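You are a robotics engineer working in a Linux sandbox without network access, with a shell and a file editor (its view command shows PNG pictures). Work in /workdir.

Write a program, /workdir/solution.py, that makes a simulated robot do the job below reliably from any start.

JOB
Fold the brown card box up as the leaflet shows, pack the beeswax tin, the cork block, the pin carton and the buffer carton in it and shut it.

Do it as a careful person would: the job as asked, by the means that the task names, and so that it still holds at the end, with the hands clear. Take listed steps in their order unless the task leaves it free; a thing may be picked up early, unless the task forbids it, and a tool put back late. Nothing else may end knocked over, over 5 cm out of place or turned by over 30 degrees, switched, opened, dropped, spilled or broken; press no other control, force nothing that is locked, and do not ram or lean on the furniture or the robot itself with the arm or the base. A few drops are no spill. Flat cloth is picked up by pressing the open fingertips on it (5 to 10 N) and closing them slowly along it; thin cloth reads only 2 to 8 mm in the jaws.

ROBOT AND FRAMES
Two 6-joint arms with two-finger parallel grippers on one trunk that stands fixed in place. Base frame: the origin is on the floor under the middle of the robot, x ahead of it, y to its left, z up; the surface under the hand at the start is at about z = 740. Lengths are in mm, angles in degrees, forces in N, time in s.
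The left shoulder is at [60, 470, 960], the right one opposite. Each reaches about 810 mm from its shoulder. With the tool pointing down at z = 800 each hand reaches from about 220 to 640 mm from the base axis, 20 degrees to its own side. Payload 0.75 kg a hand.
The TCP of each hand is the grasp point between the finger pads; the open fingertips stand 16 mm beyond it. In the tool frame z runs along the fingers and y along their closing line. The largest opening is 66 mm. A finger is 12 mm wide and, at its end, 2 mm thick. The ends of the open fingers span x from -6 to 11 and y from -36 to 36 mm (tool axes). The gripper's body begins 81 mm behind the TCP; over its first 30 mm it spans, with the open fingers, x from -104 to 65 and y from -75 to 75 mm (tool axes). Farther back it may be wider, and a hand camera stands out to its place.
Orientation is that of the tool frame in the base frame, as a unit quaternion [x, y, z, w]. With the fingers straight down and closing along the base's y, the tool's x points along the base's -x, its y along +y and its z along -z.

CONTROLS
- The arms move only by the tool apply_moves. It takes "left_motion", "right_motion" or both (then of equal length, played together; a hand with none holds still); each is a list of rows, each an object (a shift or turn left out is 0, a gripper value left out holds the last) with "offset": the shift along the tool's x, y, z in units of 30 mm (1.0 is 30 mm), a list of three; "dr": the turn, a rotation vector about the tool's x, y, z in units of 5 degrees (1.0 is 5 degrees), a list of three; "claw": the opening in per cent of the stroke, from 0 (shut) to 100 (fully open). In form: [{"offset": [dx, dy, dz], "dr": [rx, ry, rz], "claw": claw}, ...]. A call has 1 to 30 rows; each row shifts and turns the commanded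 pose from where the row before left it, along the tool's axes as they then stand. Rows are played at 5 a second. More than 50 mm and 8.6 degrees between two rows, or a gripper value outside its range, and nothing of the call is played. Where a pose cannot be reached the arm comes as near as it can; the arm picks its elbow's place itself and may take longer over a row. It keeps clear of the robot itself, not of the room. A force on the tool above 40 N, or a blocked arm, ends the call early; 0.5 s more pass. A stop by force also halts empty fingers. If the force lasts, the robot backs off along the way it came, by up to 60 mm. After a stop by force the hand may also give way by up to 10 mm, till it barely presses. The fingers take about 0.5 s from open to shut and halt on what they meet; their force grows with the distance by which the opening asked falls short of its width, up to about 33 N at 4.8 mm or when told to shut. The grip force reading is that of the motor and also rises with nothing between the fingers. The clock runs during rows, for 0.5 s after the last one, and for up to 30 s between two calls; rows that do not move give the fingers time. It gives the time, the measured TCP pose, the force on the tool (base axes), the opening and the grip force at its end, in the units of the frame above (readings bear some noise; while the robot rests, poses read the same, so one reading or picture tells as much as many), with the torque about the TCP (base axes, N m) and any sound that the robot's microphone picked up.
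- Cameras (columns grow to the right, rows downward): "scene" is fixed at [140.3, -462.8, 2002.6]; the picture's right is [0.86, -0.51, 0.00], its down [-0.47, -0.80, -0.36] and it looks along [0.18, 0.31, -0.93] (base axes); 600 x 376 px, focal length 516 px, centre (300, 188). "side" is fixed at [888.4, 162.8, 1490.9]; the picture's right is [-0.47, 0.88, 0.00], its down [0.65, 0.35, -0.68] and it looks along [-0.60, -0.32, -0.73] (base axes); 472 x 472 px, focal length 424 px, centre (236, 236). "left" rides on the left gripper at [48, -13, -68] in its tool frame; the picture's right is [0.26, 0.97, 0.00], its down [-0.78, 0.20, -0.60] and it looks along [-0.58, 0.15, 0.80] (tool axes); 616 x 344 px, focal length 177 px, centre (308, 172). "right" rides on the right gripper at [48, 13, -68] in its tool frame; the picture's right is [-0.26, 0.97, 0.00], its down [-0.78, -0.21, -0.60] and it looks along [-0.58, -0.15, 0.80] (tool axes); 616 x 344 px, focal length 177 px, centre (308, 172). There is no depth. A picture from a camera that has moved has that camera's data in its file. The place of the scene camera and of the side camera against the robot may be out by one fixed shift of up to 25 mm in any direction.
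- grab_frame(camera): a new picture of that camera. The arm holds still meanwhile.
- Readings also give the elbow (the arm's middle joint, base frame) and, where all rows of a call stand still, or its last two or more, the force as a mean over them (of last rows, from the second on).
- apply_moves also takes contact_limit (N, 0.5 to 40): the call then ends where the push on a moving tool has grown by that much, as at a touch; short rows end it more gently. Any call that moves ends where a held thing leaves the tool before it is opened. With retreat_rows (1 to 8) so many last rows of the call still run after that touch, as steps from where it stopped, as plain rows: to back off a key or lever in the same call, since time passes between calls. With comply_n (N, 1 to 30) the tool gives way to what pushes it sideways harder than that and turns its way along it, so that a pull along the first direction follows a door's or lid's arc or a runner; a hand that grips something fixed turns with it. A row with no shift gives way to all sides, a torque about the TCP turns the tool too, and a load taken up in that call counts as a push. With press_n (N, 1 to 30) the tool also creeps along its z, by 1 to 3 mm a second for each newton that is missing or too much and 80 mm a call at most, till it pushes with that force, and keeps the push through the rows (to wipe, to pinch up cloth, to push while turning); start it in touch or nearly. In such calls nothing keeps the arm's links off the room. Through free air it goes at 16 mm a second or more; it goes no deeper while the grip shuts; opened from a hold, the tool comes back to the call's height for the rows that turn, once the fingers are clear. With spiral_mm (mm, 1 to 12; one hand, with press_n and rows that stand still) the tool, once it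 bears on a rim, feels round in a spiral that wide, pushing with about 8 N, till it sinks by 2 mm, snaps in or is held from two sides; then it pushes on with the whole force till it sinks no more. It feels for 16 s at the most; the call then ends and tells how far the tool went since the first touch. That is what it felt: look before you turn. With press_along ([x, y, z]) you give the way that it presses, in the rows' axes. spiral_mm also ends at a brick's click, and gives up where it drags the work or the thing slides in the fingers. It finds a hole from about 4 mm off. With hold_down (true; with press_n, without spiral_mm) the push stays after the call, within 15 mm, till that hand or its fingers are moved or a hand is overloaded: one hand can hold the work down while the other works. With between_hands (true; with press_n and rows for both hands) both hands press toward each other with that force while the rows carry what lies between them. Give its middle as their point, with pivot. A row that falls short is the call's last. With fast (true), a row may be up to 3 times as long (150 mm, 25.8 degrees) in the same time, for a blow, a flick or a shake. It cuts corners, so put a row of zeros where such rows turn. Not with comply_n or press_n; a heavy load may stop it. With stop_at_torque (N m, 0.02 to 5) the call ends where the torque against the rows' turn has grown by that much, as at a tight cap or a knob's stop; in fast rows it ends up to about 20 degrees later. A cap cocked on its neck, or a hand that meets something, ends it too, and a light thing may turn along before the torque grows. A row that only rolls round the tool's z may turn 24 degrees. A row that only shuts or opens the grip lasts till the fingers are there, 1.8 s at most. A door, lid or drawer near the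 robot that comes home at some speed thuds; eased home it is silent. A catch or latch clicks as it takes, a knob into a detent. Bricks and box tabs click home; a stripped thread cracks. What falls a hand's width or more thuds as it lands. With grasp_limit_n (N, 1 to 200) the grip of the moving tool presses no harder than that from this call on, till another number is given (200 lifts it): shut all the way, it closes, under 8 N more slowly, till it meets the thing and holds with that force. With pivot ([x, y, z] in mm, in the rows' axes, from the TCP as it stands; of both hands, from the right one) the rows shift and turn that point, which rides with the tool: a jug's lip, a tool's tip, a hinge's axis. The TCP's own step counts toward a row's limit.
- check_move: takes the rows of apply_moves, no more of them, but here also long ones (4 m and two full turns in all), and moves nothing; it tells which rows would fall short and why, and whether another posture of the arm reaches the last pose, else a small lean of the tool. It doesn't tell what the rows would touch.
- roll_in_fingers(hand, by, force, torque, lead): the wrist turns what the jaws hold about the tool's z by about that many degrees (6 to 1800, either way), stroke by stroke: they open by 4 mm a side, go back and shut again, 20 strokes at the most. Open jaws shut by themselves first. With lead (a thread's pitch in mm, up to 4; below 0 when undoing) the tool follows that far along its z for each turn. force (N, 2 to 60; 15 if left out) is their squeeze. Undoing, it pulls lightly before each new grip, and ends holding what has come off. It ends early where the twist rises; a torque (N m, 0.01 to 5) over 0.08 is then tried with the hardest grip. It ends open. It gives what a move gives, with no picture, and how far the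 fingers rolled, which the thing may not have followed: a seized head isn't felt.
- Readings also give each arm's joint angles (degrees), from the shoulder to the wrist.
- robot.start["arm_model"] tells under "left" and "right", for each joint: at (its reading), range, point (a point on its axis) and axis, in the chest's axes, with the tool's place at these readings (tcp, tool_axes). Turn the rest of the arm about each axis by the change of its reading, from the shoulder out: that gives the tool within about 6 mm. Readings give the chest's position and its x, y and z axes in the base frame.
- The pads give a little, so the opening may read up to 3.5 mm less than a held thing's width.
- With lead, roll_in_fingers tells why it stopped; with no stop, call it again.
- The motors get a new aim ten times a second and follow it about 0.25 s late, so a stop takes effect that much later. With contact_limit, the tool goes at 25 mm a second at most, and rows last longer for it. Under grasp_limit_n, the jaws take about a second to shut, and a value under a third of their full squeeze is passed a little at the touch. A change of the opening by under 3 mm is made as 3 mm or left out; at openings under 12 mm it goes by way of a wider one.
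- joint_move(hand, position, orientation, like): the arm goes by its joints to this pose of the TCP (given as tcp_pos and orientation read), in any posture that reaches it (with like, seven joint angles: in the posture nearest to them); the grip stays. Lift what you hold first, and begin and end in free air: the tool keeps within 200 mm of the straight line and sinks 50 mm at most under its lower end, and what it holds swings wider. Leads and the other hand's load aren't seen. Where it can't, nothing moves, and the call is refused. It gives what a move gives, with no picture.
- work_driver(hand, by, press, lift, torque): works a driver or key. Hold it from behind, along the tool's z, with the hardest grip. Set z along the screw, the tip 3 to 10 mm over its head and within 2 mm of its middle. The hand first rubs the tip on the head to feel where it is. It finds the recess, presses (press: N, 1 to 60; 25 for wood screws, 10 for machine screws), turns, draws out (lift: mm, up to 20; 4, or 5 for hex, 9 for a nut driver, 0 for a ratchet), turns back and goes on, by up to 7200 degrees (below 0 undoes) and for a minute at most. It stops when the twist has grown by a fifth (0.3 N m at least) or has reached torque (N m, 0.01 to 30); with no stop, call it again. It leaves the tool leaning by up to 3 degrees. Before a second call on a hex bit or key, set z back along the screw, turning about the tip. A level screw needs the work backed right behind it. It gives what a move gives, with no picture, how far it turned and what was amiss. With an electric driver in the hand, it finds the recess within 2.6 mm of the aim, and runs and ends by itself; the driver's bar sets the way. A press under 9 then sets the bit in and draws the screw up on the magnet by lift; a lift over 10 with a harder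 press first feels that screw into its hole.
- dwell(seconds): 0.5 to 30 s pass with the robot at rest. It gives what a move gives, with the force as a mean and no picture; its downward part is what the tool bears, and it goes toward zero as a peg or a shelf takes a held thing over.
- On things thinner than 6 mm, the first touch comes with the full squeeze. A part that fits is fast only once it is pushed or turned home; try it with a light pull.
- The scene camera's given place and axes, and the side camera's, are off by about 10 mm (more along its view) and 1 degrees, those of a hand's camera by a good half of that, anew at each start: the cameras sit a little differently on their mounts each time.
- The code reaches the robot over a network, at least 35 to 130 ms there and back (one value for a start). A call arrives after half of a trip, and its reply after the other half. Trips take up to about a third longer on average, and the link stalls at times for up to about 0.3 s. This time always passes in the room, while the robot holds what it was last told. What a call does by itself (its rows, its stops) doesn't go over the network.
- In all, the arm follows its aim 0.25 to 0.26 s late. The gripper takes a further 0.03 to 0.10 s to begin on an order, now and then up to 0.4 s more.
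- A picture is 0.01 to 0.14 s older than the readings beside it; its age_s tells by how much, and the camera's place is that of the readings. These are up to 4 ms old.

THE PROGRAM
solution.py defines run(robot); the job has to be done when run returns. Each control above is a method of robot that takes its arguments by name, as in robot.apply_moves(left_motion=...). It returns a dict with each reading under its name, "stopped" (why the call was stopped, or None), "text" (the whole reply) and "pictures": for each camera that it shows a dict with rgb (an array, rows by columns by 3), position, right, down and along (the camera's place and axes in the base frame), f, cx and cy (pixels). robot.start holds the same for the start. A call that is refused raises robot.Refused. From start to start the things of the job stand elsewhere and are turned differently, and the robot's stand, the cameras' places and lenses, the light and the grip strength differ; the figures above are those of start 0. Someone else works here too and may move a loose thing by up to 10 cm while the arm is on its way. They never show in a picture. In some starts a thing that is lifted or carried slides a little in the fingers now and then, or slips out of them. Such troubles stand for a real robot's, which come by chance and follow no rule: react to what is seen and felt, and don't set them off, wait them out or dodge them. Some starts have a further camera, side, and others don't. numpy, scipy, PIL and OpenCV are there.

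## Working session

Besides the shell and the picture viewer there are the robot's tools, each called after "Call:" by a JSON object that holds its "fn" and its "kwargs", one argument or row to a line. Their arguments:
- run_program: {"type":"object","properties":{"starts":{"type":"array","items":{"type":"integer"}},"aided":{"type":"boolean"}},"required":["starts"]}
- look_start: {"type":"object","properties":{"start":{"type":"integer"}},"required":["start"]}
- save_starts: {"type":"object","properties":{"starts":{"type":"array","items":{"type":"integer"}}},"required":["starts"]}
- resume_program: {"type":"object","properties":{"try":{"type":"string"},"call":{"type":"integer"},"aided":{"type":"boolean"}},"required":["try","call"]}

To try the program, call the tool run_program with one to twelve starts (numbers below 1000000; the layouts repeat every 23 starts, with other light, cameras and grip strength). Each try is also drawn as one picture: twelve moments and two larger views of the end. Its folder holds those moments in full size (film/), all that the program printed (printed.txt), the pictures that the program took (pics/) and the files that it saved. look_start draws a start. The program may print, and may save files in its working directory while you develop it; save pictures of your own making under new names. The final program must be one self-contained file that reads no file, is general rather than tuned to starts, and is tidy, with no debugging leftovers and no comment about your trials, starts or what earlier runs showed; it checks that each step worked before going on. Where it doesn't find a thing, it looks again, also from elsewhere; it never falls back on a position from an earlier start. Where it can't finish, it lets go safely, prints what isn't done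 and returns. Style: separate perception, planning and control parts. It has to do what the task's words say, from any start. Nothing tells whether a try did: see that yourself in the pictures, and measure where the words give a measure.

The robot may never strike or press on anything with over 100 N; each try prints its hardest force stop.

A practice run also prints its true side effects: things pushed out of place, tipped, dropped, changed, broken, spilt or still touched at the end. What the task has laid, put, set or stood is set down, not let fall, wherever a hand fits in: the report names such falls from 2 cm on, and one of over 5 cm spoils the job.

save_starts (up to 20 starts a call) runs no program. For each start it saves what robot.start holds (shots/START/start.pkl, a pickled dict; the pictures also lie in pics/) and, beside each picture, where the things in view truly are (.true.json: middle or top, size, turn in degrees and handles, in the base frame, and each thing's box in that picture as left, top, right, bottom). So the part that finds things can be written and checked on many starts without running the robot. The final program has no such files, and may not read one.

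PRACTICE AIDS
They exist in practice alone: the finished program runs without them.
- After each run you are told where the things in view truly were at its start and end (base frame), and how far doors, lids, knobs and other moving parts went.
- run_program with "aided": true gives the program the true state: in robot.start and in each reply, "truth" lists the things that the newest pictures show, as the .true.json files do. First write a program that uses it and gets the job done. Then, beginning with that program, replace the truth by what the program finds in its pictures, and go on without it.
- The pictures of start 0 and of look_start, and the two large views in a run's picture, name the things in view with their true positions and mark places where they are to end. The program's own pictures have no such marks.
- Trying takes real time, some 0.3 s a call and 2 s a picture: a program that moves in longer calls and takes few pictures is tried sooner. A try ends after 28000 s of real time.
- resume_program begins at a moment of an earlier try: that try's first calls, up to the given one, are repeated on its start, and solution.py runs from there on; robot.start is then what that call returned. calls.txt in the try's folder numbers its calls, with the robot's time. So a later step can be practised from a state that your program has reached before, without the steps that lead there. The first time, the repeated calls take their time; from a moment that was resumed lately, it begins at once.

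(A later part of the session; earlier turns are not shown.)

View /workdir/runs/089_start45/film.png

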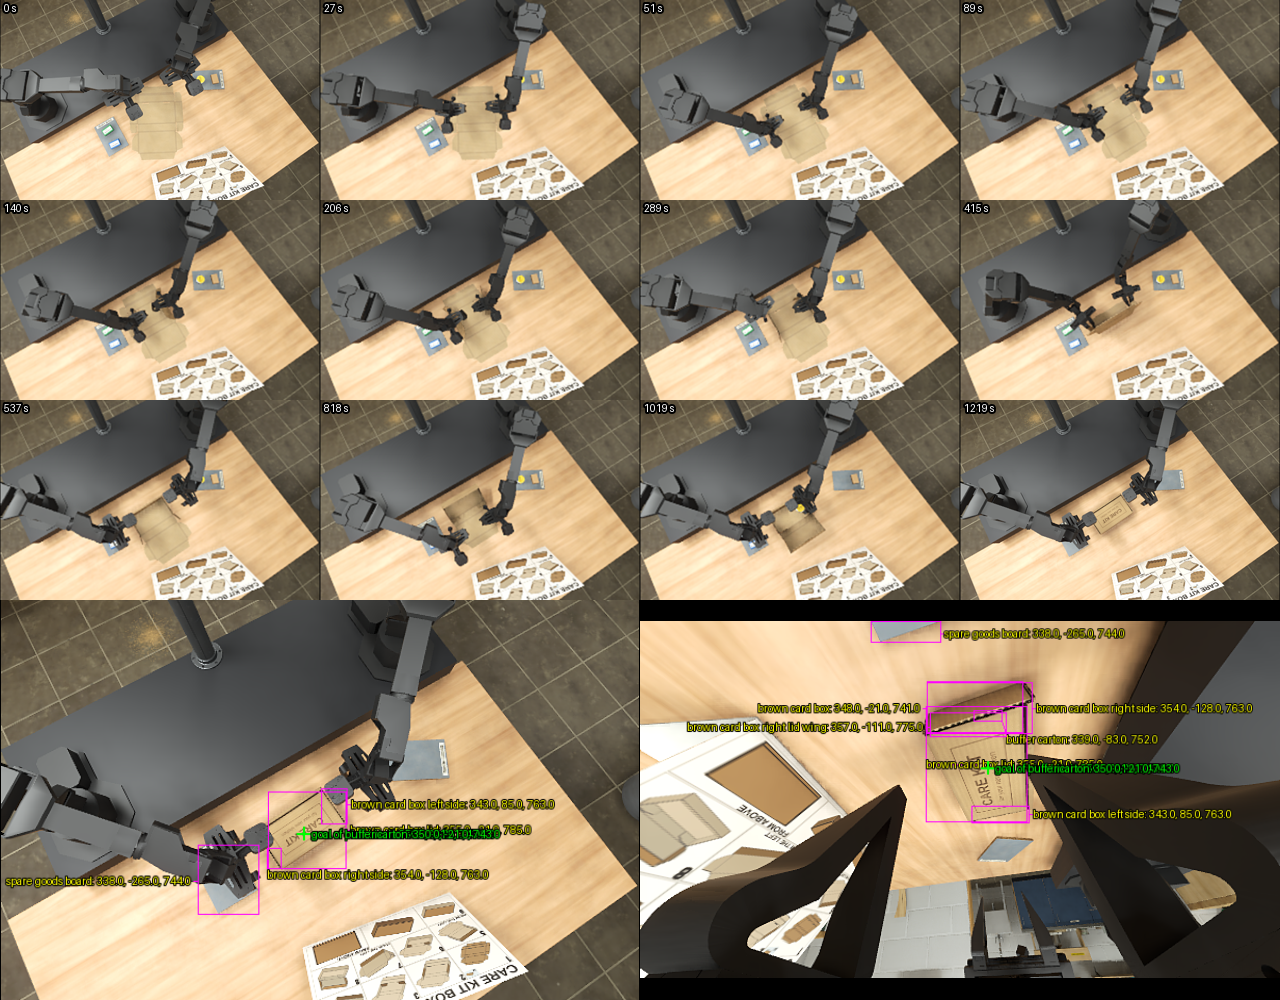

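```bash
cd /workdir && cat src/p3_control.py src/p4_plan.py
```

```text
from p2_see import *

# ----------------------------------------------------------------------------
# Control
# ----------------------------------------------------------------------------

STIFFNESS = vec(66, 300, 250, 50, 50, 20)                   # N m / rad
FRICTION = np.radians([0.10, 0.10, 0.42, 0.15, 0.24, 0.17])  # lag of a moving joint
SAG = np.radians([0.0, 0.05, 0.45, 0.0, 0.0, 0.0])          # rest beyond the command
FRICTION_BY_REACH = np.radians([0, 1.55, 0, 0, 0, 0]) / 1000  # more of both for each mm
SAG_BY_REACH = np.radians([0, 2.1, 0, 0, 0, 0]) / 1000
WRIST = 216.0               # behind the fingertips
LONGEST_STRETCH = 590.0     # from the shoulder to the wrist


@dataclass
class Goal:
    """Where the middle between the fingertips is to be, and how it is to push."""
    tip: np.ndarray
    rot: np.ndarray
    gap: float = 0.0
    force: np.ndarray = field(default_factory=lambda: np.zeros(3))

    def moved(self, shift):
        return replace(self, tip=self.tip + shift)

    def pushing(self, force):
        return replace(self, force=force * np.ones(3))

    def opened(self, gap):
        return replace(self, gap=gap)

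    def toward(self, other, part):
        swing = rotvec_of(other.rot @ self.rot.T)
        return Goal(self.tip + part * (other.tip - self.tip), spin(part * swing) @ self.rot,
                    self.gap + part * (other.gap - self.gap),
                    self.force + part * (other.force - self.force))


class Arm:
    """One soft arm: turns goals into rows, allowing for sag, friction and give."""

    def __init__(self, hand, reading):
        self.hand = hand
        self.chain = Chain(reading["arm_model"][hand], np.array(reading["chest position"]))
        self.offsets = np.zeros(6)  # true joint angles less those read
        self.sag = SAG.copy()
        self.slip = np.zeros(6)     # the way each joint last moved, -1 to 1
        self.trail = []             # goals passed since the fingers took hold of something
        self.read(reading)
        self.restart()

    def read(self, reading):
        rot = Rotation.from_quat(reading[self.hand + "_orientation"]).as_matrix()
        tip = np.array(reading[self.hand + "_tcp_pos"]) + TIP * rot[:, 2]
        near = np.radians(np.array(reading[self.hand + "_joint angles"])[JOINTS])
        self.q = self.chain.inverse(tip, rot, near)[0]
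        self.tip, self.rot = self.pose(self.q)
        self.gap = reading[self.hand + "_grip_width"]
        self.push = -np.array(reading[self.hand + "_wrist_force"])

    def restart(self):
        """Take the pose as read for the command, as the robot does after a stop."""
        self.command = self.tcp_at(self.q - self.droop(self.q))
        self.adrift = True
        self.aim = self.q.copy()
        self.goal = Goal(self.tip, self.rot, self.gap if self.gap > 3.5 else 0.0)

    def calibrate(self, offsets):
        self.offsets = offsets
        self.tip, self.rot = self.pose(self.q)
        self.goal = Goal(*self.pose(self.aim), self.goal.gap, self.goal.force)

    def pose(self, q):
        return self.chain.forward(q + self.offsets)[:2]

    def tcp_at(self, q):
        tip, rot, _ = self.chain.forward(q)
        return tip - TIP * rot[:, 2], rot

    def joints_for(self, goal, near=None):
        solve = self.chain.posture if near is None else partial(self.chain.inverse, q=near + self.offsets)
        q, miss = solve(goal.tip, goal.rot)
        if miss > 3:
            raise Failed(f"the {self.hand} hand cannot reach {np.round(goal.tip)}")
        return q - self.offsets

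    def glide(self, *goals, straight=False):
        """Goals through the given ones, with even turns of the joints or with the tip going straight."""
        path, q, last = [], self.aim, self.goal
        for goal in goals:
            end = self.joints_for(goal)
            count = int(np.degrees(np.abs(end - q).max()) / 6) + 1
            for part in np.arange(1, count + 1) / count:
                (tip, rot), direct = self.pose(q + part * (end - q)), last.toward(goal, part)
                path.append(Goal(direct.tip if straight else tip, rot, direct.gap))
            q, last = end, goal
        return path

    def strain(self, goal):
        """How awkward a pose is: 0 if easy, and over 1 near the end of the arm's reach or of a joint."""
        q, miss = self.chain.posture(goal.tip, goal.rot)
        margin = np.degrees(np.minimum(q - self.chain.limits[:, 0], self.chain.limits[:, 1] - q).min())
        stretch = np.linalg.norm(goal.tip - WRIST * goal.rot[:, 2] - self.chain.points[1])
        return miss + max(20 - margin, 0) / 12 + max(stretch - LONGEST_STRETCH + 40, 0) / 40

    def first_easy(self, goals):
        """The first of some goals that is within safe reach, or else the last."""
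        return next((goal for goal in goals if self.strain(goal) < 2.4), goals[-1])

    def steps(self, goal, step, swing):
        angle = np.degrees(np.linalg.norm(rotvec_of(goal.rot @ self.goal.rot.T)))
        return int(np.ceil(max(np.linalg.norm(goal.tip - self.goal.tip) / step, angle / swing,
                               np.linalg.norm(goal.force - self.goal.force) / 6, 1e-3)))

    def command_for(self, goal):
        """Command that brings the arm on to a goal close to the last one."""
        q = self.joints_for(goal, self.aim)
        lever = self.chain.forward(q)[2][:3].T / 1000 / STIFFNESS[:, None]
        motion = q - self.aim + 0.3 * lever @ (goal.force - self.goal.force)
        self.slip = np.clip(self.slip + motion / np.radians(0.08), -1, 1)
        self.aim, self.goal = q, goal
        lag = (FRICTION + self.reach(q) * FRICTION_BY_REACH) * self.slip
        return self.tcp_at(q - self.droop(q) + lag + lever @ goal.force)

    def reach(self, q):
        """Lever of the gripper's weight about the shoulder."""
        _, rot, jac = self.chain.forward(q)
        return abs(jac[2, 1] - np.cross(jac[3:, 1], 130 * rot[:, 2])[2])

    def droop(self, q):
        return self.sag + self.reach(q) * SAG_BY_REACH

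    def way_to(self, command):
        """Shift and turn, in the units of a row, from the last command to this one."""
        position, rot = self.command
        return (rot.T @ (command[0] - position) / 30,
                np.degrees(rotvec_of(rot.T @ command[1])) / 5)

    def row(self, command, part, gap):
        """A row that goes the given part of the way to a command."""
        offset, swing = (np.round(part * v, 2) for v in self.way_to(command))
        position, rot = self.command
        self.command = position + rot @ offset * 30, rot @ spin(np.radians(swing * 5))
        return {"offset": offset.tolist(), "dr": swing.tolist(),
                "claw": float(np.clip(100 * gap / STROKE, 0, 100))}

    def learn_sag(self, again):
        """In free air, what is left of the miss is sag. A joint that has gone too far stays put, so it tells once."""
        miss = self.q - self.aim
        self.sag += 0.6 * miss * (miss * self.slip < 0 if again else 1)


class Rig:
    """Both arms and the cameras. Paths are goals, or lists of them, by hand."""

    def __init__(self, robot):
        self.robot = robot
        self.reading = robot.start
        self.arms = {hand: Arm(hand, robot.start) for hand in HANDS}
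        self.clicks = 0

    def __getitem__(self, hand):
        return self.arms[hand]

    def take(self, reading):
        self.reading = reading
        self.clicks += sum(line.count("click") for line in reading["text"].split("\n") if "heard" in line)
        for arm in self.arms.values():
            arm.read(reading)

    def shot(self, camera):
        picture = self.robot.grab_frame(camera=camera)["pictures"][camera]
        if camera in HANDS:
            return Shot(camera, picture, self[camera].chain, self[camera].q)
        return Shot(camera, picture)

    def wait(self, seconds):
        self.take(self.robot.dwell(seconds=seconds))

    def anchor(self, hand):
        """In free air, make the robot's command a known one again."""
        arm = self[hand]
        command = arm.tcp_at(arm.aim - arm.droop(arm.aim) + arm.sag - SAG)
        try:
            self.take(self.robot.joint_move(
                hand=hand, position=command[0].tolist(),
                orientation=Rotation.from_matrix(command[1]).as_quat().tolist(),
                like=np.insert(np.degrees(arm.aim), 2, 0.0).tolist()))
        except self.robot.Refused:
            return
        arm.command, arm.sag, arm.adrift = command, SAG.copy(), False

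    def move(self, paths, step=35.0, swing=6.5, rest=0, carrying=False, **options):
        """Play paths in rows of at most so many mm and degrees, and rest for some rows."""
        paths = {h: p if isinstance(p, list) else [p] for h, p in paths.items()}
        stages = [{hand: path[min(i, len(path) - 1)] for hand, path in paths.items()}
                  for i in range(max(map(len, paths.values())))]
        for _ in range(5):
            held = {hand: arm.goal for hand, arm in self.arms.items() if arm.goal.force.any()}
            left, why = self.play(stages, step, swing, rest, options)
            for hand in paths:
                if self[hand].trail:
                    self[hand].trail += [stage[hand] for stage in stages[:len(stages) - len(left)]]
            if not left:
                return
            if carrying or "left the tool" not in why:
                break
            stages = [{**held, **stage} for stage in left]
        raise Failed(why)

    def play(self, stages, step, swing, rest, options):
        """Gives the stages that a stop has left unplayed, and its reason."""
        rows, stage_of_row = {hand: [] for hand in stages[0]}, []
        arms = {hand: copy.copy(self[hand]) for hand in rows}
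        for i, ends in enumerate(stages + rest * stages[-1:]):
            starts = {hand: arms[hand].goal for hand in ends}
            count = max(arms[hand].steps(end, step, swing) for hand, end in ends.items())
            for k in range(1, count + 1):
                added = add_rows(rows, arms, {h: starts[h].toward(ends[h], k / count) for h in ends})
                stage_of_row += added * [min(i, len(stages) - 1)]
        for hand, arm in arms.items():
            vars(self[hand]).update(vars(arm))
        for i in range(0, len(stage_of_row), 30):
            self.take(self.robot.apply_moves(**{hand + "_motion": rows[hand][i:i + 30] for hand in rows}, **options))
            text = self.reading["text"]
            if self.reading["stopped"] or "out of reach" in text:
                for arm in self.arms.values():
                    arm.restart()
                row = re.search(r"row (\d+)", text)
                return (stages[stage_of_row[i + (int(row[1]) - 1 if row else 0)]:],
                        self.reading["stopped"] or "a pose was out of reach")
        return [], None

    def place(self, paths, within=2.5, **options):
        """Move through free air and settle on the last goal."""
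        self.move(paths, **options)
        for tries in range(3):
            for hand in paths:
                self[hand].learn_sag(again=tries > 0)
            paths = {h: self[h].goal for h in paths if np.linalg.norm(self[h].tip - self[h].goal.tip) > within}
            if tries == 2 or not paths:
                break
            self.move(paths, **options)

    def travel(self, goals, straight=False, **options):
        """Glide through free air; a hand's goal may be a list of goals to pass."""
        self.place({hand: self[hand].glide(*(goal if isinstance(goal, list) else [goal]), straight=straight)
                    for hand, goal in goals.items()}, **{"within": 8.0, **options})


def add_rows(rows, arms, goals):
    """Add as many rows as it takes to command the goals."""
    ends = {hand: arms[hand].command_for(goal) for hand, goal in goals.items()}
    longest = max(np.linalg.norm(v) for hand in goals for v in arms[hand].way_to(ends[hand]))
    count = int(longest / 1.6) + 1
    for left in range(count, 0, -1):
        for hand, end in ends.items():
            rows[hand].append(arms[hand].row(end, 1 / left, goals[hand].gap))
    return count
from p3_control import *

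# ----------------------------------------------------------------------------
# Planning: poses and places. A place is an x, a y and a heading on the table.
# ----------------------------------------------------------------------------

USUAL_SITE = vec(340, -40, 0)


def tool(lean_x, lean_y, closing):
    """Tool axes for fingers that point down, but by some degrees toward +X and +Y."""
    z = unit([np.tan(np.radians(lean_x)), np.tan(np.radians(lean_y)), -1])
    y = unit(closing - z * (z @ closing))
    return np.column_stack([np.cross(y, z), y, z])


def goal_at(place, point, rot, gap=0.0, force=(0, 0, 0), finger=None):
    """A goal given in the frame of a place. With finger, the tip on that side is at the point."""
    frame, point = turn(EZ, place[2]), np.array(point, float)
    if finger is not None:
        point -= np.sign(rot[:, 1] @ finger) * gap / 2 * rot[:, 1]
    return Goal(vec(place[0], place[1], TABLE) + frame @ point, frame @ rot, gap, frame @ np.array(force, float))


def ray(degrees, level=EX):
    """The direction that is so many degrees up from a level one."""
    return cosd(degrees) * level + sind(degrees) * EZ


def sweep(start, end, step):
    """Values after the start, up to the end, at most a step apart."""
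    return np.linspace(start, end, int(abs(end - start) / step) + 2)[1:]


def both(function):
    return {hand: function(hand) for hand in HANDS}


class Room:
    """Where the flat blank can lie without touching anything else on the table."""

    def __init__(self, obstacles):
        self.tree = cKDTree(np.vstack([obstacles[:, :2], [(2000, 0)]]))
        self.outline = np.vstack([np.linspace(start, end, 6) for _, start, end, _ in CUTS])
        self.finger_spots = np.array([(0, 163), (0, -163), (77, 152), (77, -152)])

    def clearance(self, place, points):
        return self.tree.query(points @ turn(EZ, place[2])[:2, :2].T + place[:2])[0].min()

    def site(self):
        """The place for the work: within easy reach, and with room for the fingers."""
        def cost(place):
            tight = max(14 - self.clearance(place, self.outline), 0)
            cramped = max(14 - self.clearance(place, self.finger_spots), 0)
            return tight ** 2 + cramped ** 2 + np.sum(((place - USUAL_SITE) / vec(3, 20, 2)) ** 2)
        return min(map(np.array, itertools.product(range(328, 341, 3), range(-130, 31, 5), range(-6, 7, 2))), key=cost)

    def way(self, start, end):
        """Places to slide the blank through."""
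        def through(middle):
            return np.vstack([np.linspace(start, middle, 5)[1:], np.linspace(middle, end, 5)[1:]])

        def cost(detour):
            places = through((start + end) / 2 + detour)
            return (sum(max(12 - self.clearance(place, self.outline), 0) ** 2 for place in places)
                    + np.sum((detour / vec(20, 20, 8)) ** 2))
        detours = map(np.array, itertools.product((-20, 0, 20), (-30, -15, 0, 15, 30), (-8, 0, 8)))
        return through((start + end) / 2 + min(detours, key=cost))


# ----------------------------------------------------------------------------
# Planning: looking
# ----------------------------------------------------------------------------

class Lookout:
    """Takes the hands where they see well, and keeps the belief up to date."""

    def __init__(self, rig):
        self.rig = rig
        self.belief = first_belief()
        self.seen = set()       # items whose places are known
        self.last_places = {}   # x and y near which items have been
        self.expect()

    @property
    def place(self):
        return self.belief["box"]

    def angle(self, crease):
        return self.belief[crease][0]

    def accept(self, fit):
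        self.belief = fit.belief
        for hand in HANDS:
            self.rig[hand].calibrate(np.radians(self.belief[hand + " joints"]))

    def park(self):
        """Take both arms out of the scene camera's view."""
        self.rig.travel(both(lambda h: Goal(vec(260, SIGN[h] * 680, 1000),
                                            turn(EZ, SIGN[h] * 35) @ tool(0, 0, EY), STROKE)), within=30)

    def hover(self):
        """Take both hands to where their cameras see the whole box."""
        x = self.place[0] + (120 if self.belief.root == "lid" else 20)
        middle = (np.clip(x, 320, 440), np.clip(self.place[1], -130, 30), 0)
        self.rig.travel(both(lambda h: goal_at(middle, (0, SIGN[h] * 140, 175),
                                               tool(0, -15 * SIGN[h], SIGN[h] * EX), STROKE)))
        for hand in HANDS:
            if self.rig[hand].adrift:
                self.rig.anchor(hand)

    def hand_shots(self):
        return [self.rig.shot(hand) for hand in HANDS]

    def expecting(self, outcome, drift):
        """The belief after an outcome: a place, a root panel or angles of creases."""
        belief = self.belief.shifted()
        belief.loosen("box", drift)
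        for name in CREASES:
            belief.loosen(name, drift[2] * (0.35 if self.angle(name) < 8 else 1.5))
        for name, value in outcome.items():
            if name == "root":
                belief.root = value
            else:
                belief.set(name, value, drift if name == "box" else min(3 + abs(value) / 6, 7))
        if belief.latched:
            for name, value in LATCHED.items():
                belief.set(name, value, 1.0)
        return belief

    def expect(self, *outcomes, unsure=(), drift=(4, 4, 2)):
        """Note the outcomes that the next moves may have, and creases that may end at any angle."""
        self.outlook = list(outcomes) or [{}], unsure, vec(*drift)

    def glance(self, *outcomes, drift=(1, 1, 0.5)):
        """Make sure, from where the hands are, that the box has stayed in its place."""
        priors = [self.expecting(outcome, drift) for outcome in outcomes or [{}]]
        fit = best_fit(priors, self.hand_shots(), ["box"], tries=100, reach=20 + 5 * drift[0])
        if fit.match.support()[0] < GOOD_FIT - 0.05 * bool(outcomes):
            if not outcomes:
                self.expect()
            raise Failed("the box is not where it was")
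        self.accept(fit)

    def survey(self, troubled=False):
        """Find the box again, and with it what has come of the last moves."""
        outcomes, unsure, drift = self.outlook
        if troubled:
            outcomes, drift = [outcome for outcome in outcomes if outcome] + [{}], 2 * drift
        priors = [self.expecting(outcome, drift) for outcome in outcomes]
        self.belief = priors[0]
        self.hover()
        shots = self.hand_shots()
        fit = best_fit(priors, shots, ["box"])
        if fit.match.support()[0] < GOOD_FIT:
            fit = self.search(priors, shots)
        for crease in unsure:
            found = {name: fit.belief[name] for name in ("box", *CREASES)} | {"root": fit.belief.root}
            angles = [found[crease], *range(0, 121, 20)]
            fit = best_fit([self.expecting(found | {crease: a}, drift) for a in angles], shots, ["box"], tries=100)
        self.accept(fit)
        self.expect()

    def search(self, priors, shots):
        """Look for the box far round where it was expected."""
        def widely(shots):
            return max((find_box(prior, shots, prior["box"], (100, 100, 24)) for prior in priors),
                       key=lambda fit: fit.worth)
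        fit = widely(shots)
        if fit.match.support()[0] < GOOD_FIT:
            self.park()
            self.belief = widely([self.rig.shot("scene")]).belief
            self.hover()
            fit = fit_edges(self.expecting({}, (6, 6, 2)), self.hand_shots(), ["box"])
        if fit.match.support()[0] < GOOD_FIT - 0.04:
            raise Failed("the box cannot be made out")
        return fit

    def first_look(self):
        """Find the blank and what stands round it, and where each camera sees its fingertips."""
        self.park()
        scene = self.rig.shot("scene")
        self.accept(find_box(self.belief, [scene], (330, -70, 0), (100, 100, 36)))
        self.hover()
        shots = self.hand_shots()
        self.mind_fingers(shots)
        self.accept(fit_edges(self.expecting({}, (1, 1, 0.5)), shots, ["box"], tries=1500))
        self.scene = scene

    def mind_fingers(self, shots):
        for shot in shots:
            self.belief.measure(shot.finger_corners, shot.find_finger_corners(self.belief), 2.0)

    def calibrate(self):
        """Look at the blank in the postures of the work, to learn the arms' true angles."""
        middle = (USUAL_SITE[0], np.clip(self.place[1], -55, 55), 0)
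        for x, lean_x, lean_y in ((0, 0, 12), (-15, -40, 0), (30, 35, 0)):
            self.rig.travel(both(lambda h: goal_at(middle, (x, SIGN[h] * 115, 75),
                                                   tool(lean_x, -SIGN[h] * lean_y, EY), STROKE)))
            shots = self.hand_shots()
            if lean_x <= 0:
                self.mind_fingers(shots)
            fit = fit_edges(self.belief, shots, ["box"], tries=1000)
            if fit.match.support()[0] >= GOOD_FIT:
                self.accept(fit)

    def spot(self, name, centre, half):
        """Look for an item in a range of x and y, from where its hand is."""
        self.seen.discard(name)
        fit = find_item(self.belief, self.rig.shot(ITEMS[name].hand), name, centre, half)
        if fit:
            self.accept(fit)
            self.seen.add(name)
            self.last_places[name] = self.belief[name][:2]
        return name in self.seen

    def locate(self, name):
        """Look for an item from one place after another, unless its place is known."""
        hand, last = ITEMS[name].hand, self.last_places.get(name)
        ranges = [((x, SIGN[hand] * y), (190, 260)) for x, y in ((420, 290), (370, 160), (360, 420), (520, 330), (480, 170))]
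        ranges += [(self.place[:2] + (0, SIGN[hand] * y), (75, 99)) for y in (40, 200)]
        if last is not None:
            ranges[:0] = [(last, (75, 75))]
            ranges[2:2] = [(last + shift, (99, 99)) for shift in ((0, 60), (0, -60))]
        for (x, y), half in ranges:
            if name not in self.seen:
                back, height = (90, 220) if max(half) > 100 else (45, 170)
                self.rig.travel({hand: goal_at((max(x - back, 265), y, 0), (0, 0, height), tool(15, 0, EY), STROKE)}, within=30)
                self.spot(name, vec(x, y), half)
        if name not in self.seen:
            raise Failed(f"the {name} cannot be found")

    def confirm(self, name, place, sunk=0):
        """Whether an item shows about at a place over the box, or up to so much lower."""
        doubts = 4, 4, 0.1 if ITEMS[name].round else 4, 2
        box = self.expecting({}, (2, 2, 1))
        priors = [box.having(name, place - (0, 0, 0, down), doubts) for down in range(0, sunk + 1, 6)]
        fit = best_fit(priors, [self.rig.shot(ITEMS[name].hand)], ["box", name], tries=200, reach=24)
        if fit.match.support(list(PANELS))[0] < GOOD_FIT - 0.07:
            raise Failed("the box is not where it was")
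        shows = fit.match.support([name])[0] > GOOD_FIT - 0.05
        if shows:
            self.accept(fit)
        return shows
```

```bash
cd /workdir && cat src/p5_fold.py src/p7_shut.py
```

```text
from p4_plan import *

# ----------------------------------------------------------------------------
# Planning: moves that the steps share
# ----------------------------------------------------------------------------

SETTING_TIME = 30       # that a fold is held, so that the card takes a set
LEADING, HELPING = "right", "left"


def table(x, points):
    """The values of a table of rows (x, values...) at x."""
    xs, *columns = zip(*points)
    values = [np.interp(x, xs, column) for column in columns]
    return values if len(values) > 1 else values[0]


class Worker:
    """Moves in the frame of the box."""

    def __init__(self, rig, eyes):
        self.rig, self.eyes, self.angle = rig, eyes, eyes.angle

    def goal(self, *args, **options):
        return goal_at(self.eyes.place, *args, **options)

    def along(self, *vector):
        return turn(EZ, self.eyes.place[2]) @ np.ravel(vector)

    def lift(self, *hands, height=90):
        """Stop pushing and go straight up."""
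        goals = {hand: self.rig[hand].goal.pushing(0) for hand in hands}
        self.rig.move({h: [g, g.moved(max(TABLE + height - g.tip[2], 0) * EZ)] for h, g in goals.items()})

    def approach(self, goals):
        """Take hands to places above the box, and look at it once more from there."""
        self.rig.travel(goals)
        self.eyes.glance()

    def hold_down(self, hand, x, y, newtons, meanwhile, lean=0, splay=22, height=CARD):
        """Press the box on the table with shut fingertips, while the other hand gets ready."""
        def spot(z):
            return self.goal((x, SIGN[hand] * y, height + z), tool(lean, -splay * SIGN[hand], EY))
        self.approach({hand: spot(85), OTHER[hand]: meanwhile})
        self.rig.place({hand: spot(8)}, within=4)
        self.rig.move({hand: [spot(0), spot(0).pushing(-newtons * EZ)]}, step=4)

    def pinch(self, goals, gap, above):
        """Come down on upright card from a place above it and shut the fingers on it."""
        self.rig.place({hand: goal.opened(gap).moved(above) for hand, goal in goals.items()})
        self.rig.move({hand: goal.opened(gap) for hand, goal in goals.items()}, step=15)
        self.take_hold(goals)

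    def take_hold(self, paths, width=CARD, **options):
        self.rig.move(paths, rest=3, **options)
        if not all(max(width - 5, 0.8) < self.rig[hand].gap < width + 2.5 for hand in paths):
            raise Failed("the fingers have not got their hold")
        for hand in paths:
            self.rig[hand].trail = [self.rig[hand].goal]

    def let_go(self, hands, gap, away):
        for hand in hands:
            self.rig[hand].trail = []
        goals = {hand: self.rig[hand].goal.pushing(0).opened(gap) for hand in hands}
        self.rig.move({hand: [goal, goal, goal, goal.moved(away)] for hand, goal in goals.items()})

    def get_clear(self):
        """After trouble: take what is held back the way it came, let go, and draw the hands out."""
        rig = self.rig
        trails = {hand: [goal.pushing(0) for goal in reversed(rig[hand].trail)] for hand in HANDS
                  if rig[hand].trail and rig[hand].gap > 0.8}
        with suppress(Failed):
            if trails:
                rig.move(trails, swing=4)
        for hand in sorted(HANDS, key=lambda h: -rig[h].tip[2]):
            arm = rig[hand]
            gap = min(arm.gap + 14, STROKE) if arm.gap > 0.8 else 0
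            with suppress(Failed):
                self.let_go([hand], gap, -np.clip(TABLE + 140 - arm.tip[2], 0, 55) * arm.rot[:, 2])
            with suppress(Failed):
                self.lift(hand, height=150)


# ----------------------------------------------------------------------------
# Planning: folding
# ----------------------------------------------------------------------------

FRONT_HINGE, BACK_HINGE = PANELS["front wall"].hinge, PANELS["back wall"].hinge
SIDE_Y = PANELS["left side"].hinge[1]
WALL, LID, FLAP = 43.2, 112.8, 35.0     # lengths from crease to crease or edge


def on_inner_wall(angles, radius, off):
    """A point off the outer face of the inner wall, and the way into that face."""
    rot, shift = panel_frames(dict(zip(("front wall", "wall top", "inner wall"), angles)))["inner wall"]
    return rot @ vec(PANELS["inner wall"].hinge[0] - radius, SIGN[LEADING] * 40, -off) + shift, rot @ EZ


class Folder(Worker):

    def slide(self, way, newtons):
        """Press on the flat blank with shut fingers and slide it through some places."""
        self.eyes.expect({"box": way[-1]}, {}, drift=(7, 7, 3))
        x, y = np.clip(355 - self.eyes.place[0], -20, 80), 88 if self.angle("left side") < 10 else 66

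        def spot(hand, place):
            return goal_at(place, (x, SIGN[hand] * y, CARD), tool(0, -18 * SIGN[hand], EY))

        def path(hand):
            spots = [spot(hand, place) for place in (self.eyes.place, *way)]
            return [b.pushing(2 * unit(b.tip - a.tip) - newtons * EZ) for a, b in zip(spots, spots[1:])]

        self.approach(both(lambda h: spot(h, self.eyes.place).moved(75 * EZ)))
        self.rig.place(both(lambda h: spot(h, self.eyes.place).moved(14 * EZ)), within=4)
        self.rig.move(both(lambda h: spot(h, self.eyes.place).pushing(-newtons * EZ)), step=4)
        self.rig.move(both(path), step=10, swing=3)
        self.lift(*HANDS)

    def drag(self, way):
        """Hold the box by its sides and draw it over the table through some places."""
        self.eyes.expect({"box": way[-1]}, {}, drift=(5, 5, 3))
        x, slope = (18, self.angle("back wall")) if self.eyes.belief.root == "lid" else (-20, 0)

        def on_side(hand, place=self.eyes.place):
            point = BACK_HINGE + turn(EY, slope) @ (vec(x, SIGN[hand] * SIDE_Y, 28) - BACK_HINGE)
            return goal_at(place, point, tool(-4, -4 * SIGN[hand], EY))

        self.approach(both(lambda h: on_side(h).opened(30).moved(85 * EZ)))
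        self.pinch(both(on_side), 30, 40 * EZ)
        self.rig.move(both(lambda h: [on_side(h, place) for place in way]), step=10, swing=3)
        self.let_go(HANDS, 26, 70 * EZ)

    def fold_up(self, hand, name, x, peak):
        """Fold a panel that lies on the table up and over, with the outer finger."""
        self.eyes.expect(dict.fromkeys(beyond(name), -15) | {name: 0.58 * peak + 2}, unsure=[name])
        rig, arm, holder = self.rig, self.rig[hand], OTHER[hand]
        out, hinge = SIGN[hand] * EY, vec(x, PANELS[name].hinge[1], CARD / 2)
        length = np.abs(PANELS[name].outline[:, 1]).max() - abs(hinge[1])

        def at(angle, radius, lean, force=(0, 0, 0)):
            point = hinge + radius * ray(angle, out) - CARD / 2 * ray(angle + 90, out)
            return self.goal(point, tool(0, -SIGN[hand] * lean, EY), STROKE, force, finger=out)

        def bending(angle, radius):
            return table(angle, [(0, 0), (10, 110), (45, 150), (160, 170)]) / radius * ray(angle + 90, out)

        def scoop(down, wide):
            """Stand the finger on the table, bring it and the cut edge together and raise that by friction."""
            def on_edge(down, inward):
                return at(0, length, 10, -down * EZ - inward * out)

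            def holding(shift, down, outward):
                return spot.moved(self.along(shift * out)).pushing(self.along(outward * out) - down * EZ)

            rig.move({holder: [holding(0, 8, 0), holding(-9, 8, -3)]}, step=3)
            rig.place({hand: on_edge(0, 0).moved(self.along(wide * out + 12 * EZ))}, within=3)
            rig.move({hand: on_edge(down, 0).moved(self.along(wide * out))}, step=3)
            angle = 0
            if arm.tip[2] - arm.goal.tip[2] < 1.8:
                rig.move({hand: [on_edge(down, 0), on_edge(down, 2), on_edge(down, 12)],
                          holder: [holding(-7, 8, 3), holding(2, 8, 4), holding(1, 16, 7)]}, step=3)
                pivot, miss = arm.tip - self.along(length * out), (arm.tip - arm.goal.tip) * [1, 1, 0]
                for start, end in ((0, 24), (24, 40), (40, 50)):
                    rig.move({hand: [at(a, length, 10, bending(a, length) - 13 * ray(0.8 * a, out)).moved(miss)
                                     for a in sweep(start, end, 4)]}, step=3)
                    level, rise = (arm.tip - pivot) @ self.along(out), (arm.tip - pivot)[2]
                    angle = np.degrees(np.arctan2(rise, level)) if np.hypot(level, rise) > length - 8 else 0
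                    if not 0 < angle < 32:
                        break
            rig.move({hand: [at(angle + 10, length + 12, 10), at(25, length + 22, 20)], holder: holding(0, 16, 0)}, step=10)
            return angle > 28

        self.hold_down(holder, x, 39, 16, at(0, length + 8, 10).moved(70 * EZ), splay=27)
        spot = rig[holder].goal
        if self.angle(name) > 14 or any(scoop(*how) for how in ((3, 1.5), (4, 5), (5, 8), (6, 4))):
            radius = length - 9
            rig.move({hand: [at(25, length + 14, 30), at(6, length + 8, 30), at(8, radius, 30)]}, step=6)
            rig.move({hand: [at(a, radius, 30, min(a / 50, 1) * bending(a, radius)) for a in sweep(8, peak, 10)]}, step=6)
            rig.wait(SETTING_TIME)
            rig.move({hand: [at(a, radius, 30) for a in sweep(peak, 70, 20)]}, step=12)
        self.lift(hand, holder)

    def fold_ear(self, hand, end, peak):
        """Pinch an ear from above and turn it in about its crease."""
        s, name, rest = SIGN[hand], f"{hand} {end} ear", 0.58 * peak + 2
        self.eyes.expect({name: rest}, unsure=[name])
        way = -1 if end == "front" else 1
        root, start = vec(way * 58.3, s * SIDE_Y, CARD / 2), self.angle(name)

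        def at(angle, side):
            rot = turn(EX, s * (side - 90)) @ turn(EZ, -s * way * angle)
            return self.goal(root + rot @ vec(way * 37, 0, 27.5), rot @ tool(way * 15, 0, way * EY))

        side = self.angle(hand + " side")
        self.hold_down(OTHER[hand], 5 - 15 * way, 48, 16, at(start, side).opened(40).moved(65 * EZ))
        self.pinch({hand: at(start, side)}, 40, 30 * EZ)
        self.rig.move({hand: [at(a, 87) for a in sweep(start, peak, 12)]})
        self.rig.wait(SETTING_TIME)
        self.rig.move({hand: [at(a, 87) for a in sweep(peak, rest + 7, 12)]})
        self.let_go([hand], 26, 60 * EZ)
        self.lift(OTHER[hand])

    def tip_up(self, way, lean, splay, forth, back):
        """Hold both sides and stand the tray on its front or back, so that the wall there is folded up.

        The courses forth and back give, by the tray's slope, the x of its hinge on the table.
        """
        hinge = BACK_HINGE if way > 0 else FRONT_HINGE
        start = self.goal(hinge, np.eye(3)).tip[0]
        forth = [(8, start), *forth]

        def at(hand, slope, course, press=0, splay=splay):
            tilt = turn(EX, -SIGN[hand] * splay)
            grip = vec(18 * way, SIGN[hand] * SIDE_Y, CARD / 2) + 21 * tilt @ EZ
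            rot = turn(EY, way * slope)
            goal = self.goal(hinge + rot @ (grip - hinge), rot @ tilt @ tool(way * lean, 0, EY), force=-press * EZ)
            return goal.moved((table(slope, course) - start) * EX)

        def rising(hand):
            """The hinge goes clear of the table, whose friction would twist the tray in the fingers."""
            return [at(hand, a, forth).moved(min(a / 4, 3) * EZ) for a in sweep(0, 91, 5)] + [at(hand, 91, forth, 8)]

        self.approach(both(lambda h: at(h, 0, forth).opened(36).moved(85 * EZ)))
        self.pinch(both(lambda h: at(h, 0, forth)), 36, 35 * EZ)
        self.rig.move(both(rising), step=12, swing=4)
        drags = [both(lambda h: at(h, 91, forth, 8).moved(way * drag * EX)) for drag in (24, 18, 12, 6, 0)]
        self.rig.move(next((d for d in drags if all(self.rig[h].strain(d[h]) < 2.4 for h in HANDS)), drags[-1]), step=6)
        self.rig.wait(SETTING_TIME)
        self.rig.move(both(lambda h: [at(h, a, back) for a in sweep(91, back[0][0], 5)]), swing=4)
        self.rig.move(both(lambda h: self.rig[h].first_easy([at(h, back[0][0], back, splay=s) for s in sweep(-3, splay, 2)])), swing=4)
        self.let_go(HANDS, 30, 70 * EZ)

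    def raise_front_wall(self):
        back = [(3, 292), (12, 292), (75, 425)]
        raised = {"box": vec(back[0][1] - FRONT_HINGE[0], *self.eyes.place[1:]), "front wall": 48}
        self.eyes.expect(raised, unsure=["front wall"], drift=(7, 7, 3))
        self.tip_up(-1, 32, 12, [(40, 400), (80, 432)], back)

    def raise_back_wall(self):
        """Leaves the box lying on its lid."""
        back = [(46, 316), (54, 290), (65, 262), (78, 234), (90, 222)]
        raised = {"box": vec(back[0][1] - BACK_HINGE[0], *self.eyes.place[1:]), "back wall": 45}
        self.eyes.expect(raised | {"root": "lid"}, raised, unsure=["back wall"], drift=(7, 7, 3))
        self.tip_up(1, 47, 3, [(20, 380), (46, 305), *back[2:]], back)

    def across_wall(self, point, lean, gap, force=(0, 0, 0), finger=None, aside=10):
        s = SIGN[LEADING]
        return self.goal(point, turn(EY, -lean) @ tool(0, -aside * s, s * EX), gap, force, finger=finger)

    def bend_wall_top(self):
        """Pinch the inner wall and bend it in. A push down along the wall makes the lower crease give."""
        self.eyes.expect({"front wall": 50, "wall top": 44, "inner wall": 2}, {}, unsure=["front wall"])
        wall, bend = self.angle("front wall"), self.angle("wall top") + self.angle("inner wall")

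        def holding(wall, bend, push=0, pull=0, gap=0):
            point = on_inner_wall((wall, bend, 0), 17, -CARD / 2)[0]
            force = -push * ray(180 - wall) - pull * ray(90 - wall)
            return self.across_wall(point, 90 - wall - bend, gap, force, aside=20)

        def behind_edge():
            edge = on_inner_wall((wall, bend, 0), 39.4, 0)[0]
            return self.across_wall(edge - vec(10, 0, 14), -14, STROKE, finger=-EX, aside=20)

        self.hold_down(HELPING, 38, 62, 20, behind_edge().moved(vec(15, 0, 70)), lean=-14, splay=25)
        self.rig.place({LEADING: [behind_edge().moved(vec(6, 0, 35)), behind_edge()]})
        self.rig.move({LEADING: holding(80, bend, gap=STROKE)}, step=8, swing=4)
        self.take_hold({LEADING: [holding(80, bend, gap=gap) for gap in (50, 35, 20, 0)]})
        course = [(84, 8, 8, 0), (84, 16, 16, 0), (83, 30, 16, 0), (81, 46, 15, 1), (75, 64, 12, 3), (62, 79, 9, 5), (52, 89, 7, 5)]
        self.rig.move({LEADING: [holding(*stage) for stage in course if stage[1] > bend]}, step=6, swing=3)
        self.rig.wait(SETTING_TIME)
        self.rig.move({LEADING: [holding(50, 72), holding(50, 56)]}, swing=4)
        self.let_go([LEADING], 30, 50 * self.along(ray(70)))
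        self.lift(LEADING, HELPING, height=110)

    def roll_inner_wall(self):
        """Roll the inner wall over the ears with the inner finger and squeeze it till its tabs click."""
        self.eyes.expect(LATCHED, {"front wall": 53, "wall top": 56, "inner wall": 56}, {"wall top": 55, "inner wall": 15})
        rig, clicks = self.rig, self.rig.clicks
        start = self.angle("front wall"), self.angle("wall top"), self.angle("inner wall")

        def rolling(angles, lean, newtons=0, off=0):
            point, inward = on_inner_wall(angles, 31, off)
            clear = table(angles[0], [(70, 12), (88, 3)])
            gap = (point[0] - (FRONT_HINGE[0] - WALL * cosd(angles[0]) - clear)) / cosd(lean)
            return self.across_wall(point, lean, np.clip(gap, 0, STROKE), newtons * inward, EX)

        def tucking(x, z, lean=0):
            gap = (x + 63) / cosd(lean) if x > -56 else 0
            return self.across_wall((x, SIGN[LEADING] * 40, z), lean, gap, (4, 0, 0), EX)

        def behind(x, z, lean, gap):
            return self.across_wall((x, SIGN[LEADING] * 40, z), lean, gap, finger=-EX)

        course = [((62, 58, 0), 6, 1), ((74, 70, 2), 11, 2), ((84, 82, 4), 15, 3), ((88, 88, 12), 14, 6),
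                  ((89, 90, 36), 8, 6), ((90, 86, 64), 3, 4)]
        path = [rolling(start, 4, off=14), rolling(start, 4)] + [rolling(*s) for s in course if sum(s[0]) > sum(start)]
        if sum(start[1:]) > 85:     # it lies over the ears already, and the outer finger has to raise the wall
            path = [behind(-100, 60, 6, STROKE), behind(-100, 28, 6, STROKE), behind(-65, 36, 14, STROKE),
                    behind(-65, 36, 14, 38), path[-1]]
        self.hold_down(HELPING, 24, 56, 20, path[0].moved(45 * EZ), lean=-10, splay=24)
        rig.place({LEADING: path[0]}, within=4)
        for goal in path[1:]:
            rig.move({LEADING: goal}, step=5)
        rig.move({LEADING: [tucking(-44, 16), tucking(-52, 18), tucking(-58, 19, 8)]}, step=4, swing=3, rest=2)
        for lean in (-15, 10, -18, 12, *4 * (-20, 14), -22):
            if rig.clicks < clicks + 2:
                rig.move({LEADING: tucking(-58, 20, lean)}, swing=3, rest=2)
        self.let_go([LEADING], 40, 8 * EZ)
        rig.move({LEADING: self.across_wall((-58, SIGN[LEADING] * 40, 45), 0, 40)})
        self.lift(LEADING, HELPING, height=110)

    def set_on_base(self):
        """Press the tray down on its base, so that the lid rises off the table."""
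        self.eyes.expect({"root": "base"}, {}, drift=(8, 8, 4))
        hand = "left" if self.eyes.place[1] > 0 else "right"
        s, start = SIGN[hand], self.angle("back wall")

        def at(slope, off, push=0):
            point = BACK_HINGE + s * 30 * EY + 62 * ray(180 - slope) + off * ray(90 - slope)
            return self.goal(point, tool(-18 - slope / 3, -15 * s, EY), force=-push * EZ)

        self.approach({hand: at(start, 20).moved(90 * ray(55))})
        self.rig.move({hand: at(start, 12)})
        self.rig.move({hand: [at(a, 1.5) for a in sweep(start, 0, 5)] + [at(0, 1.5, 4)]}, step=5)
        self.lift(hand)

    def fold_flap(self):
        """Raise the lid till its flap can be pinched, and turn the flap in."""
        self.eyes.expect({"flap": 62}, unsure=["flap"])
        rig, s, start = self.rig, SIGN[LEADING], self.angle("back wall")
        hinge, peak = BACK_HINGE + s * 50 * EY, 106

        def along_flap(slope):
            return turn(EY, 90 - slope) @ tool(0, -15 * s, s * EX)

        def behind(slope, radius, off, gap=STROKE):
            point = hinge + radius * ray(slope) + off * ray(slope - 90)
            return self.goal(point, along_flap(table(slope, [(start, 90), (72, 73)])), gap, finger=EX)

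        def holding(slope, flap):
            point = hinge + (WALL + LID) * ray(slope) + 8 * ray(slope + flap)
            return self.goal(point, along_flap(slope + flap))

        def edge(x, z):
            return behind(start, WALL + LID + FLAP, 0).moved(vec(x, 0, z))

        self.hold_down(HELPING, -58, 62, 12, edge(0, 45), lean=-4, splay=15, height=47.7)
        rig.place({LEADING: [edge(18, 20), edge(18, -30)]}, within=6)
        rig.move({LEADING: [behind(a, 164, 2) for a in sweep(start, 72, 6)]}, step=12)
        self.take_hold({LEADING: [behind(72, 164, 2, gap) for gap in (50, 35, 20, 4)] + [behind(72, 164, 0, 0)]})
        rig.move({LEADING: [holding(table(a, [(0, 72), (70, start)]), a) for a in sweep(0, peak, 8)]}, swing=4)
        rig.wait(SETTING_TIME)
        rig.move({LEADING: [holding(start, a) for a in sweep(peak, 65, 10)]})
        self.let_go([LEADING], 30, 60 * self.along(ray(start + 65)))
        self.lift(HELPING)
from p6_pack import *

# ----------------------------------------------------------------------------
# Planning: shutting. The lid's slope runs from 0, open and flat, to 180, shut.
# ----------------------------------------------------------------------------

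LID_HINGE = BACK_HINGE + WALL * EZ
AJAR = 153      # the slope at which the flap's edge can pass over the front wall
TUCKS = [(AJAR, -42), (151, -38), (155, -39), (149, -35)]       # slopes, and x that the flap is pushed to


class Shutter(Worker):

    def on_corner(self, slope, out=0):
        """Shut fingers that lean on the crease between the lid and its flap."""
        s, start = SIGN[LEADING], self.angle("back wall")
        corner = BACK_HINGE + s * 48 * EY + WALL * ray(min(slope, 90)) + (LID + 1) * ray(slope)
        rot = turn(EX, -s * 10) @ tool(table(slope, [(50, 30), (65, 36), (80, 48), (100, 54)]), 0, EY)
        out += table(slope, [(40, 16), (70, 0)])        # while the flap's edge leads
        newtons = table(slope, [(start, 0), (start + 12, 1), (78, 4), (120, 4), (150, 2.5)])
        force = newtons * ray(table(slope, [(55, -150), (78, -116), (115, -98), (160, -95)]))
        return self.goal(corner + rot @ vec(-11.3, 0, 20) + out * EX, rot, 0, force)

    def on_lid(self, slope, down=0, back=0):
        """Shut fingers on the middle of the lid, well out of the other hand's way."""
        s = SIGN[HELPING]
        return self.goal(LID_HINGE + s * 12 * EY + 58 * ray(slope) + 2.5 * ray(slope - 90),
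                         turn(EX, -s * 42) @ tool(-20, 0, EY), 0, (-back, 0, -down))

    def before_flap(self, x, z=55, newtons=0):
        """Shut fingers just over the front wall, as a guide for the flap."""
        s = SIGN[LEADING]
        rot = turn(EX, -s * 16) @ tool(14, 0, EY)
        return self.goal(vec(x, s * 6, z) + 5.5 * rot[:, 0], rot, 0, (newtons, 0, 0.4 * newtons))

    def swing_lid(self):
        """Hold the box by a side and draw the lid over it, till the flap hangs before the front wall."""
        rig, s, start = self.rig, SIGN[HELPING], self.angle("back wall")
        side = self.goal((5, s * SIDE_Y, 27), tool(37, 0, EY))
        self.approach({HELPING: side.opened(26).moved(self.along(-24, 0, 80)), LEADING: self.on_corner(start, 12).moved(self.along(-10, 0, 65))})
        self.pinch({HELPING: side}, 26, self.along(-13, 0, 42))
        rig[HELPING].trail = []
        rig.place({LEADING: self.on_corner(start, 12)}, within=6)
        rig.move({LEADING: [self.on_corner(slope) for slope in sweep(start, 116, 5)]}, step=12)
        self.let_go([HELPING], 24, self.along(-28, 0, 36))
        rig.move({HELPING: rig[HELPING].goal.moved(self.along(-22, s * 120, 14))})
        rig.move({LEADING: [self.on_corner(slope) for slope in sweep(116, AJAR - 4, 6)]}, step=8)

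    def take_over(self):
        """Hold the lid ajar by its middle, so that the hand at its edge comes free."""
        rig, s = self.rig, SIGN[HELPING]
        rig.travel({HELPING: self.on_lid(AJAR).moved(self.along(0, s * 130, 50))})
        self.eyes.glance({"back wall": 90, "lid": AJAR - 90}, drift=(7, 4, 3))
        for height in (32, 18, 9, 3):
            rig.place({HELPING: self.on_lid(AJAR).moved(height * EZ)}, within=10)
        rig.move({HELPING: self.on_lid(AJAR, 1.5)})
        hook = rig[LEADING].goal.pushing(0)
        rig.move({LEADING: [hook.moved(20 * EZ), hook.moved(self.along(-50, 0, 32))]}, step=6)
        rig.place({LEADING: self.before_flap(-88, 100)}, within=10)

    def flap_edge(self):
        """The x and z of the flap's free edge."""
        rot, shift = panel_frames({name: self.angle(name) for name in CREASES})["flap"]
        return (rot @ (PANELS["flap"].hinge + FLAP * EX) + shift)[[0, 2]]

    def tuck_flap(self, slope, depth):
        """Bend the flap in over the front wall and lower the lid a little. Tells whether the flap is inside."""
        rig = self.rig
        rig.place({LEADING: [self.before_flap(-88, 70), self.before_flap(-82)]})
        for course in (((-68, 1, slope, 2), (-56, 3, slope, 3), (depth, 5, slope, 3.5)),
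                       ((depth, 5, 161, 4), (depth - 4, 4, 165, 4.5), (-56, 2, 168, 4.5))):
            rig.move({LEADING: [self.before_flap(x, newtons=push) for x, push, _, _ in course],
                      HELPING: [self.on_lid(t, down, 0.6 * push) for _, push, t, down in course]}, step=3, rest=2)
        rig.move({LEADING: self.before_flap(-82, 62), HELPING: self.on_lid(168, 3)}, step=6)
        outcomes = (88, 80, 95), (86, 76, 85), (89, 79, 60)      # inside, on and outside the wall
        self.eyes.glance(*(dict(zip(("back wall", "lid", "flap"), angles)) for angles in outcomes), drift=(5, 3, 2))
        x, z = self.flap_edge()
        return x > -60 and z < 44

    def press_home(self):
        """Press harder and harder till the lid is level."""
        arm = self.rig[HELPING]
        for newtons in (2, 3.5, 5, 6.5, 8, 10, 12, 15):
            self.rig.move({HELPING: self.on_lid(180, newtons)}, step=3, rest=1)
            if arm.tip[2] < arm.goal.tip[2] + 1:
                break
        self.rig.wait(SETTING_TIME)

    def shut(self):
        rig = self.rig
        self.eyes.expect({"back wall": 88, "lid": 93, "flap": 87}, {"back wall": 90, "lid": 75, "flap": 62},
                         {"back wall": 54, "lid": 47, "flap": 58}, drift=(8, 6, 4))
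        self.swing_lid()
        self.take_over()
        for (slope, depth), (then, _) in itertools.pairwise(TUCKS + TUCKS[:1]):
            if self.tuck_flap(slope, depth):
                self.press_home()
                break
            rig.move({LEADING: self.before_flap(-90, 62), HELPING: [self.on_lid(then - 5), self.on_lid(then, 1.5)]}, step=4)
        rig.move({LEADING: self.before_flap(-88, 62).moved(self.along(0, SIGN[LEADING] * 130, 20))})
        rig.move({HELPING: [self.on_lid(180).moved(self.along(0, SIGN[HELPING] * y, z)) for y, z in ((0, 35), (125, 75))]})
```

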